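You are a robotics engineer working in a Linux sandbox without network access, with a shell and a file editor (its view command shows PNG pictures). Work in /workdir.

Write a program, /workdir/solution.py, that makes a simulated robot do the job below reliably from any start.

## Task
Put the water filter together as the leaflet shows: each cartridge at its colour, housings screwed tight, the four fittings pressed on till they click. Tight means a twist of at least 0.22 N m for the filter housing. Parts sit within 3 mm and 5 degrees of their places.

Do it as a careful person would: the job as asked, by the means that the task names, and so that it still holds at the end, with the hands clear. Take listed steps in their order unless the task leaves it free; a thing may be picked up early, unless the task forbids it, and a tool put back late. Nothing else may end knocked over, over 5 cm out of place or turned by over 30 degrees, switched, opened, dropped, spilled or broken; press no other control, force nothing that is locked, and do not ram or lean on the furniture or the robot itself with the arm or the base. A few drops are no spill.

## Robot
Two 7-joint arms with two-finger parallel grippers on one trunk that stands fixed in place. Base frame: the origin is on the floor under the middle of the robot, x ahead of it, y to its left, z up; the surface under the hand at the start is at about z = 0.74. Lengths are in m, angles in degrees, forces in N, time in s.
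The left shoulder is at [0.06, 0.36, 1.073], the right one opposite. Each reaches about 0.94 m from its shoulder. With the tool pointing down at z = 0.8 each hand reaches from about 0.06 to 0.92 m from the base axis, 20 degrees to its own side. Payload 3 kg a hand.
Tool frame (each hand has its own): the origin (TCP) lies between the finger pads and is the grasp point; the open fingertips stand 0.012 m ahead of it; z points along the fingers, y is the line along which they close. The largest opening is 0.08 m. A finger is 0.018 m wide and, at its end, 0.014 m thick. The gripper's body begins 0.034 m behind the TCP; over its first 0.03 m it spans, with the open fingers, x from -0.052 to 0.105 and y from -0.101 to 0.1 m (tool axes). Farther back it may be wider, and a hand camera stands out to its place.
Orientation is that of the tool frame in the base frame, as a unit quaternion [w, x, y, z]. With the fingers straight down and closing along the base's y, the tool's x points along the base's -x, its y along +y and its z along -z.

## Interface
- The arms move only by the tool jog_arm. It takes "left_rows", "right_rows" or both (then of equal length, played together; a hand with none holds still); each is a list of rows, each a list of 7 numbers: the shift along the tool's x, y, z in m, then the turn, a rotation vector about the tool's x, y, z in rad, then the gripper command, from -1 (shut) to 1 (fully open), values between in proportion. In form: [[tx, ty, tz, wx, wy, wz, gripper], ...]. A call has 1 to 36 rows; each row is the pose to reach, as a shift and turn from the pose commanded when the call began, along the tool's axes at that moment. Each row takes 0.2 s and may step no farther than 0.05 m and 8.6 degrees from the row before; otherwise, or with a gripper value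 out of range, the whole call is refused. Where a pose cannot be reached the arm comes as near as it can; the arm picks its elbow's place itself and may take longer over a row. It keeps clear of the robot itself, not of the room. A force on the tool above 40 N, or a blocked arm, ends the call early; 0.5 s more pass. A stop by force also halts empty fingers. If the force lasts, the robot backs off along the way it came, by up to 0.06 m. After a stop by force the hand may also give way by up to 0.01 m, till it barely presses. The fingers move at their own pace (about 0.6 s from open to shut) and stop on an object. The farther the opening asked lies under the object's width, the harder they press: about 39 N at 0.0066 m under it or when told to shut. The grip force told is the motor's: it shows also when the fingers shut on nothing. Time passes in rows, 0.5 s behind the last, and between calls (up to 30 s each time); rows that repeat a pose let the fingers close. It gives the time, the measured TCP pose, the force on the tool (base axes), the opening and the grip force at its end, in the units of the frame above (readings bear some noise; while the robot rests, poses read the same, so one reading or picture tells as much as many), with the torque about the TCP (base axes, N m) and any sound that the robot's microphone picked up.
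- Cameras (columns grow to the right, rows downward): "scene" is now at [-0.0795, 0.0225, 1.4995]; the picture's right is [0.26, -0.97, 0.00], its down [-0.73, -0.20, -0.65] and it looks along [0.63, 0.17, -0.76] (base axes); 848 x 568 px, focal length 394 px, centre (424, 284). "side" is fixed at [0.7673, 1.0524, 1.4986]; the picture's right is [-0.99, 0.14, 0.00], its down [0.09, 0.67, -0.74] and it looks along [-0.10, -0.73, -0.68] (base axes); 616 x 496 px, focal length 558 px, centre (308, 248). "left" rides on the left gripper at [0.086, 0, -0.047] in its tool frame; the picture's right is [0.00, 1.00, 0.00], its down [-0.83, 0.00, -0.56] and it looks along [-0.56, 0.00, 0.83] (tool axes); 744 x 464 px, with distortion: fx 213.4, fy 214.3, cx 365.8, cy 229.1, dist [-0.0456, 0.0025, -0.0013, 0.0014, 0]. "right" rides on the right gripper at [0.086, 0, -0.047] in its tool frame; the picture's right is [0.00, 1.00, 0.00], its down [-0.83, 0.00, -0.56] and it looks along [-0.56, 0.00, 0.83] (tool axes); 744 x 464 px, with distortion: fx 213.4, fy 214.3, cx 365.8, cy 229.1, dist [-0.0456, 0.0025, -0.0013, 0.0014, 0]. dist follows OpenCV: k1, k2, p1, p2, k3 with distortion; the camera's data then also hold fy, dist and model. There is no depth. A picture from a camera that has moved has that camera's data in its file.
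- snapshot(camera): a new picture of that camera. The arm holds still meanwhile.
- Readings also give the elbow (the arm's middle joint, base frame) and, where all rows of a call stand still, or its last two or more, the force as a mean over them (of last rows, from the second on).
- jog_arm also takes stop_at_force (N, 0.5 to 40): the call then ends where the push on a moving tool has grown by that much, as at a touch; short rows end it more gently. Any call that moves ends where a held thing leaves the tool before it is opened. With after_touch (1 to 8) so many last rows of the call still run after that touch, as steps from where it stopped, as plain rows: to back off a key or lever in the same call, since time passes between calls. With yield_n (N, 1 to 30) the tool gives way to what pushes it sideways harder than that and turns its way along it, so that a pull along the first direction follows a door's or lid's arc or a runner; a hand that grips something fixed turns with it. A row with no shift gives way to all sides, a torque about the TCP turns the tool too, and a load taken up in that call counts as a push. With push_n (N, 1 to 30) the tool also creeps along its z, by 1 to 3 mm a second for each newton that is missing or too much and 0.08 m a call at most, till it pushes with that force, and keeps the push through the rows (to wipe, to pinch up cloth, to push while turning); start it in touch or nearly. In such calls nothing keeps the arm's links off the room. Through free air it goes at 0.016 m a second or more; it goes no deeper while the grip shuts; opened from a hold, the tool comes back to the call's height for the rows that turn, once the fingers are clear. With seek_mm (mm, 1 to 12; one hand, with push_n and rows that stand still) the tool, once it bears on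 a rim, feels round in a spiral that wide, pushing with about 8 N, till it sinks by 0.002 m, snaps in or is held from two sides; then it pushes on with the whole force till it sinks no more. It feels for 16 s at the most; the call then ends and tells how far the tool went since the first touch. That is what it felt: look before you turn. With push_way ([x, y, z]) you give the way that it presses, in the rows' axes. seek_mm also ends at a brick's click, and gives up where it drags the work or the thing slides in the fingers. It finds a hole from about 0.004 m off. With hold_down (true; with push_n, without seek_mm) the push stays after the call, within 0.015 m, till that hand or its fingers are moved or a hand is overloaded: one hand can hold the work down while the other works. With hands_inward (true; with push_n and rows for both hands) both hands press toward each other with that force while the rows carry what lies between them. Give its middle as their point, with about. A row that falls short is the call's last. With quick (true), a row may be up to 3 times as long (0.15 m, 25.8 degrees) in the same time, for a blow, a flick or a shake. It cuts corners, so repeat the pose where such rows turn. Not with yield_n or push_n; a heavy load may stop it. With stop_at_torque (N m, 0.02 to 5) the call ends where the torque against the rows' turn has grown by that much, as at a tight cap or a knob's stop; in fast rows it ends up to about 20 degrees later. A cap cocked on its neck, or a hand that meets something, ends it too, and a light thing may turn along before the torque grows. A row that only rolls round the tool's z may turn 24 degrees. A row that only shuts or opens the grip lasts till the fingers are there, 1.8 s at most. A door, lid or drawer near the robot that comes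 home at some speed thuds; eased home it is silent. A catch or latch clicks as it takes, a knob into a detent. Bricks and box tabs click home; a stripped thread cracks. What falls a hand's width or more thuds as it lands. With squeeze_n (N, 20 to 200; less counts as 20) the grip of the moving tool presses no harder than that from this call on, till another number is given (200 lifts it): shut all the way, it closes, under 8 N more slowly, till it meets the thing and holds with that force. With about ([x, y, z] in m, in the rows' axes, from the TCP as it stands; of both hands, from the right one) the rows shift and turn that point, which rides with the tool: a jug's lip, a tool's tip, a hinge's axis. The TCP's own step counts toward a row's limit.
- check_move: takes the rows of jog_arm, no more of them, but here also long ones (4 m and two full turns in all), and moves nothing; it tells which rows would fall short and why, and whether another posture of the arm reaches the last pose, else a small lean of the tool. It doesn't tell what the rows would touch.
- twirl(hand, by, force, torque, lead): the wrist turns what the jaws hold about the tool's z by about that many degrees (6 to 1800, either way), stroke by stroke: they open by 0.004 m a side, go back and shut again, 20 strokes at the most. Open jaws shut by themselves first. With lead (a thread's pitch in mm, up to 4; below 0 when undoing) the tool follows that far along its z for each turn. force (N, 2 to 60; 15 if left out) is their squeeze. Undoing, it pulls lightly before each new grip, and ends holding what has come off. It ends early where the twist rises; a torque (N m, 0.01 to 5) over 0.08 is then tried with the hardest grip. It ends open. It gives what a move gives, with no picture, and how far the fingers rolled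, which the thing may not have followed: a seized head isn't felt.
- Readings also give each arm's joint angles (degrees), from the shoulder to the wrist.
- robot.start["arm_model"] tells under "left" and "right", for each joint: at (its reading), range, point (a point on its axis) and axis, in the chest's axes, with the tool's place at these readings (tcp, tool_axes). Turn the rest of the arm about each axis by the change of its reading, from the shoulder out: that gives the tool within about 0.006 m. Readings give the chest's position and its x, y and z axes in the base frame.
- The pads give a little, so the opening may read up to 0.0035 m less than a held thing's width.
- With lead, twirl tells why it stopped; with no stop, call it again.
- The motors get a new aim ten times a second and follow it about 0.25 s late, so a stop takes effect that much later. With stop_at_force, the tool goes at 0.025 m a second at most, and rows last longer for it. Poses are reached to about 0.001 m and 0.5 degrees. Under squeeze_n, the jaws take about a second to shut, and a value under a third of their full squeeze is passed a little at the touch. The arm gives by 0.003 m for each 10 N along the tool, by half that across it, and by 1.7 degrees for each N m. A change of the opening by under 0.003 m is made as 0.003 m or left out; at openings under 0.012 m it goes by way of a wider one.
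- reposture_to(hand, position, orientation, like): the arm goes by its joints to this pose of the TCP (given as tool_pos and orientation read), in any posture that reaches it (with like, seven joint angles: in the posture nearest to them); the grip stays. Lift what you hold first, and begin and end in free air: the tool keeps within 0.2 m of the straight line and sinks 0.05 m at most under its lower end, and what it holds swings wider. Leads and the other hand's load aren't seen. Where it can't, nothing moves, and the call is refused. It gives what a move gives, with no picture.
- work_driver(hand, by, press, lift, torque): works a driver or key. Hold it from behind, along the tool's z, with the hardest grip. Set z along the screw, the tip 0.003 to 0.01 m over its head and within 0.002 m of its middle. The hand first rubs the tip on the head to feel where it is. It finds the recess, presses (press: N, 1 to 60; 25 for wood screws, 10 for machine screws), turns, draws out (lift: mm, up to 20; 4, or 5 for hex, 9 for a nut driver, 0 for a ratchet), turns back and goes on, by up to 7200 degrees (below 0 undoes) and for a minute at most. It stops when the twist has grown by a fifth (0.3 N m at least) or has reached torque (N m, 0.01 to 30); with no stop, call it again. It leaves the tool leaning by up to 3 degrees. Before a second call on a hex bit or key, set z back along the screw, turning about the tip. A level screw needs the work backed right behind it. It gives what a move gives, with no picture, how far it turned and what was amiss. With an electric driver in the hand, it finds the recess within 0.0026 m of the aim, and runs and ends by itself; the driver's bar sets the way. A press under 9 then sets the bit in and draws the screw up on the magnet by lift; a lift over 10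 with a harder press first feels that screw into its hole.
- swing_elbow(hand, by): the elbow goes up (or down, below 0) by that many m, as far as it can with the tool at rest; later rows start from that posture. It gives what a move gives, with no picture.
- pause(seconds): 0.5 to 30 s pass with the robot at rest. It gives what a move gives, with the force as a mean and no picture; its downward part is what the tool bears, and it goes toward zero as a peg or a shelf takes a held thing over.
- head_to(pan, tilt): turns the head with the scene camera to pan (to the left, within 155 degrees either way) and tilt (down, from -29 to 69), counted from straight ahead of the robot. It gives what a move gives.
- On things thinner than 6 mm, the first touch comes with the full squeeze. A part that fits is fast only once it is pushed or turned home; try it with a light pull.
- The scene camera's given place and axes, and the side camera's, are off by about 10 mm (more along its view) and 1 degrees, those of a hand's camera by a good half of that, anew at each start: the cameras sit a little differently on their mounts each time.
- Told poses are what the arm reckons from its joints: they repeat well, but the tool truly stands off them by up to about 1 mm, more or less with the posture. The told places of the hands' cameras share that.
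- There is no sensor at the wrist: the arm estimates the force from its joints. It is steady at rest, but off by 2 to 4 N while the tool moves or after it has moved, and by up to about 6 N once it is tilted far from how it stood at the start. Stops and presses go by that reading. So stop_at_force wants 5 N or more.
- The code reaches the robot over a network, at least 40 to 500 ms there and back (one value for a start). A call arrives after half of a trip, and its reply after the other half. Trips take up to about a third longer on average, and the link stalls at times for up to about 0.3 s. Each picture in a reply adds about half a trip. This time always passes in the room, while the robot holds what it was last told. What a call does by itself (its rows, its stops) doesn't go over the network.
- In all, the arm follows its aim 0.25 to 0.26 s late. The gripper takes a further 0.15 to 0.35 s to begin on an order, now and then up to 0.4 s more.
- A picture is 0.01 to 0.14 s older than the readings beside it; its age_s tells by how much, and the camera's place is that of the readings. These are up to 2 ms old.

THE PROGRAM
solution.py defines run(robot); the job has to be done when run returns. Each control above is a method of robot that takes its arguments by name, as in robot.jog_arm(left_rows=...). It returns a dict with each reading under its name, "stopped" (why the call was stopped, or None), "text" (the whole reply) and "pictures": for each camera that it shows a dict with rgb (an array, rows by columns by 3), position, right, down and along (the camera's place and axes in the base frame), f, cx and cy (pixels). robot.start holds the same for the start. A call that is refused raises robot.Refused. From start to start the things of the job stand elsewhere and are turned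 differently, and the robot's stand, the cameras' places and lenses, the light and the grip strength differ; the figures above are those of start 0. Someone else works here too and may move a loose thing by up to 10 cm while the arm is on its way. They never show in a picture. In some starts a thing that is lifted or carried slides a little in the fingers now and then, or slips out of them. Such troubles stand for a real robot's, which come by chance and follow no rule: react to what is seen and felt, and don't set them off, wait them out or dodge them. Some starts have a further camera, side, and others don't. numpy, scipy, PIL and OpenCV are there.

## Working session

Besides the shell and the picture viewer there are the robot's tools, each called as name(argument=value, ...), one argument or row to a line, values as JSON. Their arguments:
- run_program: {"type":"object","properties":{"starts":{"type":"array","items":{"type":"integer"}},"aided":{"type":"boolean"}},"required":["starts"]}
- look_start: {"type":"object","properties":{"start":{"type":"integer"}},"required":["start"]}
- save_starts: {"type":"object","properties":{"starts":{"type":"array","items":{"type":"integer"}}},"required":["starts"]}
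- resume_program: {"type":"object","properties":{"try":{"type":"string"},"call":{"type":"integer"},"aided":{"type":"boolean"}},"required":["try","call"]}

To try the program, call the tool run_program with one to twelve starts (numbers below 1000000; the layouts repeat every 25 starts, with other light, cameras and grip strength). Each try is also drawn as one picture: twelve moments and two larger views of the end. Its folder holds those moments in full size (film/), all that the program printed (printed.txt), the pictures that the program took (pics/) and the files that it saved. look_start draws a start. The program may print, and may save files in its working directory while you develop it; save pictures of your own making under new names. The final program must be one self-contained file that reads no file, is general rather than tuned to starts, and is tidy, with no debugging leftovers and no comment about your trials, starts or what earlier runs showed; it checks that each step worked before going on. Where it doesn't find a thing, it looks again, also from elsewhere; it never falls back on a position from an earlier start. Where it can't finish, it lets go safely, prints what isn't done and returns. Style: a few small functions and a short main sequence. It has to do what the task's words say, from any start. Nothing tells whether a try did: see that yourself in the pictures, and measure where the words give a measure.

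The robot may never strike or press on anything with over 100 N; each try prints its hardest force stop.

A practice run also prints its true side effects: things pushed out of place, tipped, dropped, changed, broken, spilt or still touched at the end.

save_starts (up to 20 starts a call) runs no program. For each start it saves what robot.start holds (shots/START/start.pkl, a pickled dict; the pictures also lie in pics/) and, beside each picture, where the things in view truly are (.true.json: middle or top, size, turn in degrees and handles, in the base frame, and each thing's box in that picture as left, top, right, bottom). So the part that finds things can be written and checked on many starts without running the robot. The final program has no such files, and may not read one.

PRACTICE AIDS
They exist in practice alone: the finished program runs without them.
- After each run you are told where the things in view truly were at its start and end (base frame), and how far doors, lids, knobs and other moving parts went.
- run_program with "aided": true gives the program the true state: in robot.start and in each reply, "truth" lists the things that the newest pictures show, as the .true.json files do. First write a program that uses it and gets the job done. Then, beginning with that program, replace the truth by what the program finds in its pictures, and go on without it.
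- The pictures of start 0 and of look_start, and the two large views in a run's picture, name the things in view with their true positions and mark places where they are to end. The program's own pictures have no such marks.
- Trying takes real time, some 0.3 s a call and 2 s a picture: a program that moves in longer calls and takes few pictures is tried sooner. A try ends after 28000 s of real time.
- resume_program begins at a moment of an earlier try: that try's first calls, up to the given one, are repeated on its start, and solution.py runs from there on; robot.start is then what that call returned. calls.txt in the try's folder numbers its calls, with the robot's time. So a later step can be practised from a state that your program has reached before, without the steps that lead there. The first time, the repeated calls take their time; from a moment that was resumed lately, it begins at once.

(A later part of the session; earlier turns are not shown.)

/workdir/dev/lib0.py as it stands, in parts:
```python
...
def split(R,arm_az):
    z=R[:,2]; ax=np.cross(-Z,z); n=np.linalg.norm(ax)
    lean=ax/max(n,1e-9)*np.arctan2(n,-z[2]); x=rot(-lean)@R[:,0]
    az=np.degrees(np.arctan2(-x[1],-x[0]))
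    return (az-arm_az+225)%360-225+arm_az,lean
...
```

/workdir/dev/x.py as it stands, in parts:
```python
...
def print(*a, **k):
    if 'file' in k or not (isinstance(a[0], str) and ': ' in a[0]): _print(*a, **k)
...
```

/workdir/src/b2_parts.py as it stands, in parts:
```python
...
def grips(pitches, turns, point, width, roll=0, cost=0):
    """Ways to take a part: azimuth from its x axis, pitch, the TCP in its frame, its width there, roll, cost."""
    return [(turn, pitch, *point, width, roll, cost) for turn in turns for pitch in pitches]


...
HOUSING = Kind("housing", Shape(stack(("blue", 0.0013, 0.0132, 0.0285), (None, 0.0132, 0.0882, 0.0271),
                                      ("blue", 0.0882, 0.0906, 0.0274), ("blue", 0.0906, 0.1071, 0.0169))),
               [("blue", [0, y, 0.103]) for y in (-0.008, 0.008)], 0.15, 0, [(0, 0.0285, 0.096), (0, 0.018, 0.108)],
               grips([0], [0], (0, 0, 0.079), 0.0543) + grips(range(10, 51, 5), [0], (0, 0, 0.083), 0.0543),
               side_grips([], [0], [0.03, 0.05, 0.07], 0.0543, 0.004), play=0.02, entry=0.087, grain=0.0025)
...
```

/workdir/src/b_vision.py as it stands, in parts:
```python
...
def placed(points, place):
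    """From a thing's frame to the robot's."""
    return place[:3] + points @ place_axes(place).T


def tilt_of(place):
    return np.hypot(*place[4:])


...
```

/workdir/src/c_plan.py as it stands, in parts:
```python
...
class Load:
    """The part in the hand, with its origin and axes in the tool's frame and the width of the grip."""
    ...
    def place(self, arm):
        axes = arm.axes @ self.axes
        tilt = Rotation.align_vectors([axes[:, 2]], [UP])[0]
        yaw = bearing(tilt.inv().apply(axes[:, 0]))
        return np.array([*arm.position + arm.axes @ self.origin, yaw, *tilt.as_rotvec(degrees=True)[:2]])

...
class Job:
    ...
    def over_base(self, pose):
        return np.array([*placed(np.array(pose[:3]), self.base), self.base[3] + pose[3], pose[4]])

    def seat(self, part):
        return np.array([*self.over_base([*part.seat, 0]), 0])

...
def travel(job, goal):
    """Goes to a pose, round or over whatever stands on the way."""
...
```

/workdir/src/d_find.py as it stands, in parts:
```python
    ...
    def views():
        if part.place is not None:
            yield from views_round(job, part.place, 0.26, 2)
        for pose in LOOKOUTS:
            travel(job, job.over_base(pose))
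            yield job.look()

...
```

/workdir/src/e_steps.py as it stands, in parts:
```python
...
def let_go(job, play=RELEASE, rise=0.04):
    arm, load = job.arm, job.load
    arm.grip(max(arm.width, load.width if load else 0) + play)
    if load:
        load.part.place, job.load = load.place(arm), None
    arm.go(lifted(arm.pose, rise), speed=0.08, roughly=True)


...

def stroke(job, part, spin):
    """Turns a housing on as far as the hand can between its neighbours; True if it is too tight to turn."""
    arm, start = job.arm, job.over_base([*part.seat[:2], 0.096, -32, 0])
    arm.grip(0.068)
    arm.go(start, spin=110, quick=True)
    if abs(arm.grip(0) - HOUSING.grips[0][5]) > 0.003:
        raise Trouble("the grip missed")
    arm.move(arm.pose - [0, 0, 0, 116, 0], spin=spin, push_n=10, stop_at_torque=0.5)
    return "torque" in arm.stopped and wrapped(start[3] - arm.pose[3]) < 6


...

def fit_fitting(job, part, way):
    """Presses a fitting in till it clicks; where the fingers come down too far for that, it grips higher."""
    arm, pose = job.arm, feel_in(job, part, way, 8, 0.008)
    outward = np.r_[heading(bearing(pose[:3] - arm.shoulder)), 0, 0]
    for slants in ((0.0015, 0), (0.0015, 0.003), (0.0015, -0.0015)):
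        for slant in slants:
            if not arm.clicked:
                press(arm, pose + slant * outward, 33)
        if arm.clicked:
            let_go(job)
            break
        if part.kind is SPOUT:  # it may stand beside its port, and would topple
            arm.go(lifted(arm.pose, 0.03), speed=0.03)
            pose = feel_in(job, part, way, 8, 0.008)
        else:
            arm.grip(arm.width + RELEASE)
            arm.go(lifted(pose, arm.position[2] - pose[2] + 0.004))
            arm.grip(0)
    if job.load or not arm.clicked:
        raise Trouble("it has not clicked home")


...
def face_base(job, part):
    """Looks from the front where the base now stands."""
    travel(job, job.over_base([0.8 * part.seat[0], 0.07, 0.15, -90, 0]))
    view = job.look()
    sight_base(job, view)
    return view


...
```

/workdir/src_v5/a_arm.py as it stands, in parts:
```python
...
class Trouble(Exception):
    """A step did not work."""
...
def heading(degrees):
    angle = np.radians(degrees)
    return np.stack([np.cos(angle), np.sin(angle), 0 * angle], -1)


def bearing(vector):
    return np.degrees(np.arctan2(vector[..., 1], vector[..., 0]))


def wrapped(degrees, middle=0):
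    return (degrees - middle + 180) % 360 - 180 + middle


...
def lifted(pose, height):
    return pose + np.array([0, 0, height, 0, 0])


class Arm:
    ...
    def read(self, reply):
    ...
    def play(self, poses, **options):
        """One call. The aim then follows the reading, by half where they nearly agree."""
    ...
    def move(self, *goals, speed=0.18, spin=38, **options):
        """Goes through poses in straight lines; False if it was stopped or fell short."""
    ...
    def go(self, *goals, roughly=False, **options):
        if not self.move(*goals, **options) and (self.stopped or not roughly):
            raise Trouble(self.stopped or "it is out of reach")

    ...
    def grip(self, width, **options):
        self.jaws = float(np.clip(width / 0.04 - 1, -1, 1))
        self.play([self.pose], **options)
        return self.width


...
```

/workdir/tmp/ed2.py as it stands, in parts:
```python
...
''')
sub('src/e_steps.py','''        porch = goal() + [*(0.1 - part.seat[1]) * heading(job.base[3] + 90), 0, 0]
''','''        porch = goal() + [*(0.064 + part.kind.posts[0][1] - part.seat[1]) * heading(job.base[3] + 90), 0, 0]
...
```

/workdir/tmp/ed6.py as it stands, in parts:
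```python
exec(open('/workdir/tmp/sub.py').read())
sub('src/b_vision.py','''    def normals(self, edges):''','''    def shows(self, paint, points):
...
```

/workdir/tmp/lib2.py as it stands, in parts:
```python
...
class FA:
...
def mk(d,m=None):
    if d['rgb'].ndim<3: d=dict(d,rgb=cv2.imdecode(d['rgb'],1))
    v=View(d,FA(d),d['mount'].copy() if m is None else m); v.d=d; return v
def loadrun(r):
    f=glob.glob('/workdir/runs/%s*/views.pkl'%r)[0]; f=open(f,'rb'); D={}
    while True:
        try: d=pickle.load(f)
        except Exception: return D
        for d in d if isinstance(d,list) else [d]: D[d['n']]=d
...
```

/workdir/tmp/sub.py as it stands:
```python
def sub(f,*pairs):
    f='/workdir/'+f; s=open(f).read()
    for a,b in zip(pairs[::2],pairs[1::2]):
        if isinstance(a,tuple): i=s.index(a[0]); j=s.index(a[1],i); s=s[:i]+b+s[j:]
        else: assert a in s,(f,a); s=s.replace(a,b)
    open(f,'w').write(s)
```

```bash
cd /workdir && python - <<'E'
exec(open('tmp/sub.py').read())
sub('src/e_steps.py',
('def stroke(job','def fit_fitting('),
'''def clasp(job, part, height, azimuth):
    """Shuts the jaws on a housing that stands on the base."""
    arm = job.arm
    arm.grip(0.068)
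    arm.go(job.over_base([*part.seat[:2], height, azimuth, 0]), spin=110, quick=True)
    if abs(arm.grip(0) - HOUSING.grips[0][5]) > 0.003:
        raise Trouble("the grip missed")


def stroke(job, part, turn, spin):
    """Turns a housing on, pressing so that the base stays put; True if the twist ends the turn."""
    arm = job.arm
    clasp(job, part, 0.096, -32)
    if spin < 50:
        arm.play([arm.pose] * 3, push_n=10)
    arm.move(arm.pose - [0, 0, 0, turn, 0], spin=spin, push_n=10, stop_at_torque=0.4 if spin < 50 else 0.5)
    return "torque" in arm.stopped


def is_tight(job, part):
    """Whether a short stroke is ended by the twist, or takes the whole base round."""
    yaw = job.base[3]
    if stroke(job, part, 12, 20):
        return True
    let_go(job, 0.012)
    face_base(job, part)
    travel(job, job.over_base([*part.seat[:2], 0.1, -32, 0]))
    return abs(wrapped(job.base[3] - yaw)) > 5


def tighten(job, part):
    """Screws a housing down its two and a half turns, in strokes that fit between its neighbours, till it is tight."""
    job.arm.grip(0.068)
    travel(job, job.over_base([*part.seat[:2], 0.1, -32, 0]))
    for turn, spin in [(116, 100)] * 6 + [(116, 28)] + [(104, 28)] * 4:
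        if (stroke(job, part, turn, spin) or turn < 116) and is_tight(job, part):
            if not part.seat[0]:
                draw_nearer(job, part)
            let_go(job, 0.012)
            return True
    clasp(job, part, 0.096, -32)  # it has missed its thread: it is drawn up till that catches
    job.arm.move(lifted(job.arm.pose, 0.012), speed=0.004, stop_at_force=8)
    let_go(job, 0.012, 0.012)
    return False


def draw_nearer(job, part):
    """Slides the base a little towards the shoulder by its middle housing: fitting the elbow takes a long reach."""
    arm = job.arm
    clasp(job, part, 0.085, -90)
    shift = 0.028 * heading(bearing(arm.shoulder - job.base[:3]))
    arm.go(arm.pose + [*shift, 0, 0], speed=0.02)
    arm.go(arm.pose - [*shift / 28, 0, 0])
    job.base = job.base + [*shift * 26 / 28, 0, 0, 0]


''')
E
cat > tmp/t11.py <<'E'
exec(open('/workdir/tmp/lib2.py').read())
V=[]
for f in sorted(glob.glob('/workdir/runs/0[345]*/views.pkl')):
    r=f.split('/')[-2]
    try: D=loadrun(r)
    except Exception: continue
    first=None; last=None
    for d in D.values():
        if d.get('part')=='spout' and d.get('load') is not None and d.get('held'):
            if first is None: first=d['held']
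            h=first; A=d['tool'][1]
            if (A@h['axes'])[2,2]<.9 or abs(h['origin'][2])<.085: continue
            if d['rgb'].ndim==3: d['rgb']=cv2.imencode('.png',d['rgb'])[1]
            V.append((r,d,dict(origin=h['origin'],axes=h['axes'])))
        else: first=None
pickle.dump(V,open('/workdir/tmp/VS.pkl','wb')); print(len(V))
E
python tmp/t11.py; cat > tmp/t12.py <<'E'
exec(open('/workdir/tmp/lib2.py').read())
V=pickle.load(open('/workdir/tmp/VS.pkl','rb')); ims=[]
for i,(r,d,h) in enumerate(V):
    v=mk(d); L=Load(None,h['origin'],h['axes'],.01); p=L.place(FA(d)); T=[t for t in d['truth'] or [] if t['name']=='spout']
    e=(placed(np.array([.0165,0,.054]),p)-T[0]['centre'])*1000 if T else None
    a=FA(d).pose
    if e is None or np.abs(e).max()>2.8: print(i,r,d['n'],None if e is None else (np.array([e@heading(a[3]),e@heading(a[3]+90),e[2]]).round(1),T[0]['tilt'],round(tilt_of(p))),a[4].round())
E
python tmp/t12.py
```

```text
146
0 032_start14 748 (array([-0.7, -2.3,  2.9]), 2, 0) 20.0
2 032_start21 791 (array([-2.3, -2.9, -1.7]), 5, 0) -0.0
3 032_start21 794 (array([-3. , -2.8, -1.6]), 5, 0) 0.0
4 037_start0 513 (array([-3.8,  0.1, -0. ]), 3, 0) 15.0
14 038_start27 1225 (array([-17.7,   6.3, -12.2]), 12, 0) -5.0
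15 038_start27 1228 (array([-24.8,   6.5, -17. ]), 8, 0) -5.0
16 038_start27 1230 (array([-24.2,   6.8, -17.2]), 8, 0) -5.0
17 038_start27 1232 (array([-23.9,   6.4, -16.6]), 8, 0) -5.0
18 038_start27 1234 (array([-24.5,   6.7, -16.5]), 8, 0) -5.0
19 038_start27 1236 (array([-24.4,   6.8, -16.4]), 8, 0) -5.0
20 038_start27 1271 (array([-24.4,   4.4, -10.7]), 1, 0) -0.0
21 038_start27 1275 (array([-36.9,   2. ,  -6.5]), 6, 14) -14.0
22 038_start27 1277 (array([-37.1,   3.4,  -6.6]), 6, 14) -14.0
23 038_start27 1279 (array([-37.2,   2.9,  -7.2]), 6, 14) -14.0
24 038_start27 1281 (array([-37. ,   2.2,  -6.6]), 6, 14) -14.0
25 038_start27 1283 (array([-37.1,   2. ,  -6.9]), 6, 14) -14.0
26 038_start27 1312 (array([-20. ,   5.7, -10.5]), 0, 0) -0.0
27 038_start27 1316 (array([-19.7,   3.2,  -8.1]), 7, 0) -0.0
28 038_start27 1318 (array([-19.9,   3.4,  -8.5]), 7, 0) 0.0
29 038_start27 1320 (array([-20.5,   3.2,  -8.2]), 7, 0) 0.0
30 038_start27 1322 (array([-20.6,   3.8,  -8.3]), 7, 0) 0.0
31 038_start27 1324 (array([-20.7,   4. ,  -8.3]), 7, 1) 0.0
32 038_start27 1353 (array([-15.1,   3.7,  -5.4]), 0, 1) -0.0
33 038_start27 1357 (array([-17.8,   2.3,  -0.9]), 5, 1) 0.0
34 038_start27 1359 (array([-17.3,   2.3,  -0.7]), 5, 0) -0.0
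35 038_start27 1361 (array([-17.6,   2.5,  -0.6]), 5, 0) 0.0
36 038_start27 1364 (array([-26.7,   2.2,   2. ]), 4, 12) -12.0
37 038_start27 1366 (array([-27. ,   2.2,   2.8]), 4, 12) -12.0
38 038_start27 1392 (array([-15.1,   4.2,  -5.8]), 0, 1) -0.0
39 038_start27 1396 (array([-16. ,   2.9,  -5.7]), 6, 1) -0.0
40 038_start27 1399 (array([-28.1,   2.3,  -0.2]), 6, 19) -19.0
41 038_start27 1402 (array([-31. ,   1.6,   0.2]), 4, 19) -19.0
42 038_start27 1404 (array([-31.6,   2.5,  -0.1]), 4, 19) -19.0
43 038_start27 1406 (array([-31.7,   2.2,   0.3]), 4, 19) -19.0
44 038_start27 1435 (array([-19.7,   5.1, -10.6]), 0, 1) -1.0
45 038_start27 1439 (array([-19.9,   3.7,  -7.8]), 7, 0) -0.0
46 038_start27 1442 (array([-35.5,   2.2,  -0.3]), 6, 22) -22.0
47 038_start27 1444 (array([-36. ,   2.5,  -1. ]), 6, 23) -23.0
48 038_start27 1446 (array([-36.3,   2.8,  -0.9]), 6, 23) -23.0
49 038_start27 1448 (array([-36.7,   2.1,  -0.2]), 6, 23) -23.0
50 038_start27 1477 (array([-20.1,   5.2, -11.6]), 0, 0) -0.0
51 038_start27 1481 (array([-20.8,   4. , -10.5]), 7, 1) -0.0
52 038_start27 1483 (array([-21.1,   3.9,  -9.8]), 7, 1) -0.0
53 038_start27 1485 (array([-21. ,   3.3, -10.6]), 7, 0) 0.0
54 038_start27 1487 (array([-21.2,   3.4, -10.6]), 7, 0) 0.0
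55 038_start27 1489 (array([-21.2,   3.4, -10.6]), 7, 0) 0.0
57 038_start35 1111 (array([-3.7, -0.5,  2.2]), 1, 0) 0.0
58 038_start35 1114 (array([-3.7,  0.6,  1.3]), 1, 0) 0.0
59 038_start35 1116 (array([-3.6,  1.4,  1.7]), 3, 3) -3.0
63 038_start42 944 (array([-3.9, -0.7, -0.2]), 4, 0) -5.0
64 038_start42 947 (array([-3.6, -0.9, -0.1]), 4, 0) -5.0
74 044_start66 562 (array([ 6.9, -0.6,  3.2]), 1, 1) 6.0
75 044_start66 564 (array([6.5, 0.2, 3.1]), 1, 1) 6.0
85 044_start72 627 (array([ 6.5,  4. , -4.1]), 12, 3) -3.0
86 044_start72 630 (array([ 6.9,  3.5, -4. ]), 12, 2) -2.0
87 044_start72 638 (array([ 8. ,  5.6, -5.9]), 15, 2) -2.0
88 044_start72 641 (array([ 7.1,  5. , -7.3]), 26, 14) -14.0
89 044_start72 649 (array([ 9.1,  6.8, -9.7]), 30, 14) -14.0
90 044_start72 652 (array([ 8.2,  6.3, -9.3]), 29, 14) -14.0
117 052_start100 640 None 15.0
118 052_start100 644 None 15.0
119 052_start101 521 None -0.0
120 052_start101 525 None -2.0
121 052_start101 527 None -4.0
122 052_start102 586 None -0.0
123 052_start102 590 None -1.0
124 052_start103 534 None 0.0
125 052_start103 538 None 0.0
126 052_start105 513 None -0.0
127 052_start105 517 None -2.0
128 052_start106 613 None 5.0
129 052_start106 617 None -9.0
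130 052_start106 628 None -9.0
131 052_start106 631 None -3.0
132 052_start106 642 None -3.0
133 052_start106 646 None -5.0
134 052_start106 657 None -5.0
135 052_start106 660 None -7.0
136 052_start107 635 None -0.0
137 052_start107 639 None 0.0
138 052_start108 579 None -0.0
139 052_start108 583 None -0.0
140 052_start109 546 None 10.0
141 052_start109 550 None 10.0
142 052_start90 686 None -0.0
143 052_start90 690 None -0.0
144 052_start93 543 None 5.0
145 052_start93 547 None 5.0
```

```bash
cd /workdir; ls; wc -l src/*; cat mk.sh; cat src/a_arm.py
```

```text
dev
lf.sh
lg.sh
mk.sh
pics
runs
shots
solution.py
src
src_v1
src_v2
src_v3
src_v4
src_v5
start0
tmp
  169 src/a_arm.py
  161 src/b2_parts.py
  252 src/b_vision.py
  354 src/c_plan.py
  306 src/d_find.py
  382 src/e_steps.py
 1624 total
#!/bin/bash
cd /workdir; cat src/a_arm.py src/b_vision.py src/b2_parts.py src/c_plan.py src/d_find.py src/e_steps.py "$@" > solution.py; python -c "import ast;ast.parse(open('solution.py').read())"; wc -l solution.py
"""Assembles the water filter with the left arm and its hand camera.

A pose is [x, y, z, azimuth, pitch]: the camera faces along the azimuth and the
fingers lean that way by the pitch, so the jaws always close level.
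"""
import contextlib
import copy
import itertools
from dataclasses import dataclass

import cv2
import numpy as np
from scipy.linalg import block_diag
from scipy.ndimage import gaussian_filter1d
from scipy.spatial.transform import Rotation

UP = np.array([0.0, 0.0, 1.0])
EASY_POINT, EASY_JOINTS = [0.45, 0.45, 1.12], [0, 0, 0, 120, 0, 60, 0]


class Trouble(Exception):
    """A step did not work."""


class NoRoom(Trouble):
    """No grip fits where a part is."""


class NotFound(Trouble):
    """A part was not seen from any side."""


# ---------------------------------------------------------------- the arm

def unit(vector):
    return vector / (np.linalg.norm(vector, axis=-1, keepdims=True) + 1e-12)


def turned(vector):
    return Rotation.from_rotvec(vector).as_matrix()


def heading(degrees):
    angle = np.radians(degrees)
    return np.stack([np.cos(angle), np.sin(angle), 0 * angle], -1)


def bearing(vector):
    return np.degrees(np.arctan2(vector[..., 1], vector[..., 0]))


def wrapped(degrees, middle=0):
    return (degrees - middle + 180) % 360 - 180 + middle


def tool_axes(pose):
    ahead, side, pitch = heading(pose[..., 3]), heading(pose[..., 3] + 90), np.radians(pose[..., 4:])
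    along = ahead * np.sin(pitch) - UP * np.cos(pitch)
    return np.stack([np.cross(side, along), side, along], -1)


def pose_of(position, axes):
    azimuth = bearing(axes[..., 1]) - 90
    pitch = np.degrees(np.arctan2((axes[..., 2] * heading(azimuth)).sum(-1), -axes[..., 2, 2]))
    return np.concatenate([position, np.stack([azimuth, pitch], -1)], -1)


def lifted(pose, height):
    return pose + np.array([0, 0, height, 0, 0])


class Arm:
    """One arm. Rows count from the commanded pose, so that is tracked as `aim`."""

    def __init__(self, robot, side):
        self.robot, self.side, self.clicked = robot, side, False
        self.shoulder = np.array([0.06, 0.36 if side == "left" else -0.36, 1.073])
        self.read(robot.start)
        self.aim, self.aim_axes, self.jaws = self.position, self.axes, 1.0

    def read(self, reply):
        w, x, y, z = reply[self.side + "_orientation"]
        self.axes = Rotation.from_quat([x, y, z, w]).as_matrix()
        self.position = np.array(reply[self.side + "_tool_pos"])
        self.width, self.joints = reply[self.side + "_gripper_width"], reply[self.side + "_joint angles"]
        self.stopped, self.short = reply.get("stopped") or "", "out of reach" in reply.get("text", "")
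        for line in reply.get("text", "").splitlines():
            if line.startswith("heard") and ("snap" in line or "pop" in line):
                self.clicked = line.rfind("snap") > line.rfind("pop")

    def unwound(self, pose):
        """The same pose, with the azimuth counted in the wrist's range."""
        middle = bearing(pose[:3] - self.shoulder) - 45
        return np.array([*pose[:3], wrapped(pose[3], middle), pose[4]])

    @property
    def pose(self):
        return self.unwound(pose_of(self.aim, self.aim_axes))

    def row(self, pose):
        turn = Rotation.from_matrix(self.aim_axes.T @ tool_axes(pose)).as_rotvec()
        return [*map(float, (pose[:3] - self.aim) @ self.aim_axes), *map(float, turn), self.jaws]

    def play(self, poses, **options):
        """One call. The aim then follows the reading, by half where they nearly agree."""
        rows = {self.side + "_rows": [self.row(pose) for pose in poses]}
        try:
            self.read(self.robot.jog_arm(**rows, **options))
        except self.robot.Refused as refusal:
            raise Trouble(refusal) from None
        goal, axes = poses[-1][:3], tool_axes(poses[-1])
        miss, tilt = self.position - goal, Rotation.from_matrix(self.axes @ axes.T).as_rotvec()
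        self.short &= bool(np.linalg.norm(miss) > 0.004 or np.linalg.norm(tilt) > 0.05)
        share = 1.0 if self.short or self.stopped or np.linalg.norm(miss) > 0.0012 else 0.5
        if self.stopped and "stop_at_force" in options and np.linalg.norm(miss[:2]) < 0.004:
            miss, tilt = miss * UP, 0 * tilt  # a descent that ends at a touch stays aimed along its line
        self.aim, self.aim_axes = goal + share * miss, turned(share * tilt) @ axes

    def move(self, *goals, speed=0.18, spin=38, **options):
        """Goes through poses in straight lines; False if it was stopped or fell short."""
        way = np.array([self.pose, *map(self.unwound, goals)])
        steps = np.abs(np.diff(way, axis=0))
        times = np.cumsum([0, *np.maximum(np.linalg.norm(steps[:, :3], axis=1) / speed, steps[:, 3:].sum(1) / spin)])
        ticks = np.linspace(0, times[-1], int(times[-1] / 0.2) + 2)[1:]
        poses = [*np.transpose([np.interp(ticks, times, column) for column in way.T]), way[-1]]
        while poses:
            count = 20 if len(poses) > 22 else 22
            self.play(poses[:count], **options)
            if self.stopped or self.short:
                return False
            poses = poses[count:]
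        return True

    def go(self, *goals, roughly=False, **options):
        if not self.move(*goals, **options) and (self.stopped or not roughly):
            raise Trouble(self.stopped or "it is out of reach")

    def untwist(self):
        """Brings joints that have wound up back to an easy posture, high over the table."""
        self.go(np.r_[self.aim[:2], 1.08, self.pose[3:]], roughly=True)
        self.go(np.r_[EASY_POINT, self.pose[3:]], roughly=True)
        with contextlib.suppress(self.robot.Refused):
            self.read(self.robot.reposture_to(hand=self.side, position=EASY_POINT, orientation=[0, 0, 1, 0], like=EASY_JOINTS))
            self.aim, self.aim_axes = self.position, self.axes

    def grip(self, width, **options):
        self.jaws = float(np.clip(width / 0.04 - 1, -1, 1))
        self.play([self.pose], **options)
        return self.width


def box_points(*spans):
    """Points on the faces of a box, at most 12 mm apart."""
    points = np.array(list(itertools.product(*[np.linspace(a, b, int(abs(b - a) / 0.012) + 2) for a, b in spans])))
    return points[((points == points.min(0)) | (points == points.max(0))).any(1)]


def finger_points(width):
    half = np.vstack([box_points((-0.009, 0.009), (width / 2, width / 2 + 0.014), (-0.01, 0.012)),
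                      box_points((-0.01, 0.01), (width / 2 + 0.015, width / 2 + 0.026), (-0.034, -0.02))])
    return np.vstack([half, half * [1, -1, 1]])


BODY = np.vstack([box_points((-0.021, 0.021), (-0.101, 0.101), (-0.07, -0.034)),
                  box_points((-0.03, 0.03), (-0.101, 0.101), (-0.11, -0.10)),
                  box_points((-0.052, -0.025), (-0.017, 0.017), (-0.08, -0.043)),
                  box_points((0.072, 0.107), (-0.015, 0.015), (-0.08, -0.04)),
                  box_points((0.02, 0.08), (-0.015, 0.015), (-0.07, -0.06))])
```

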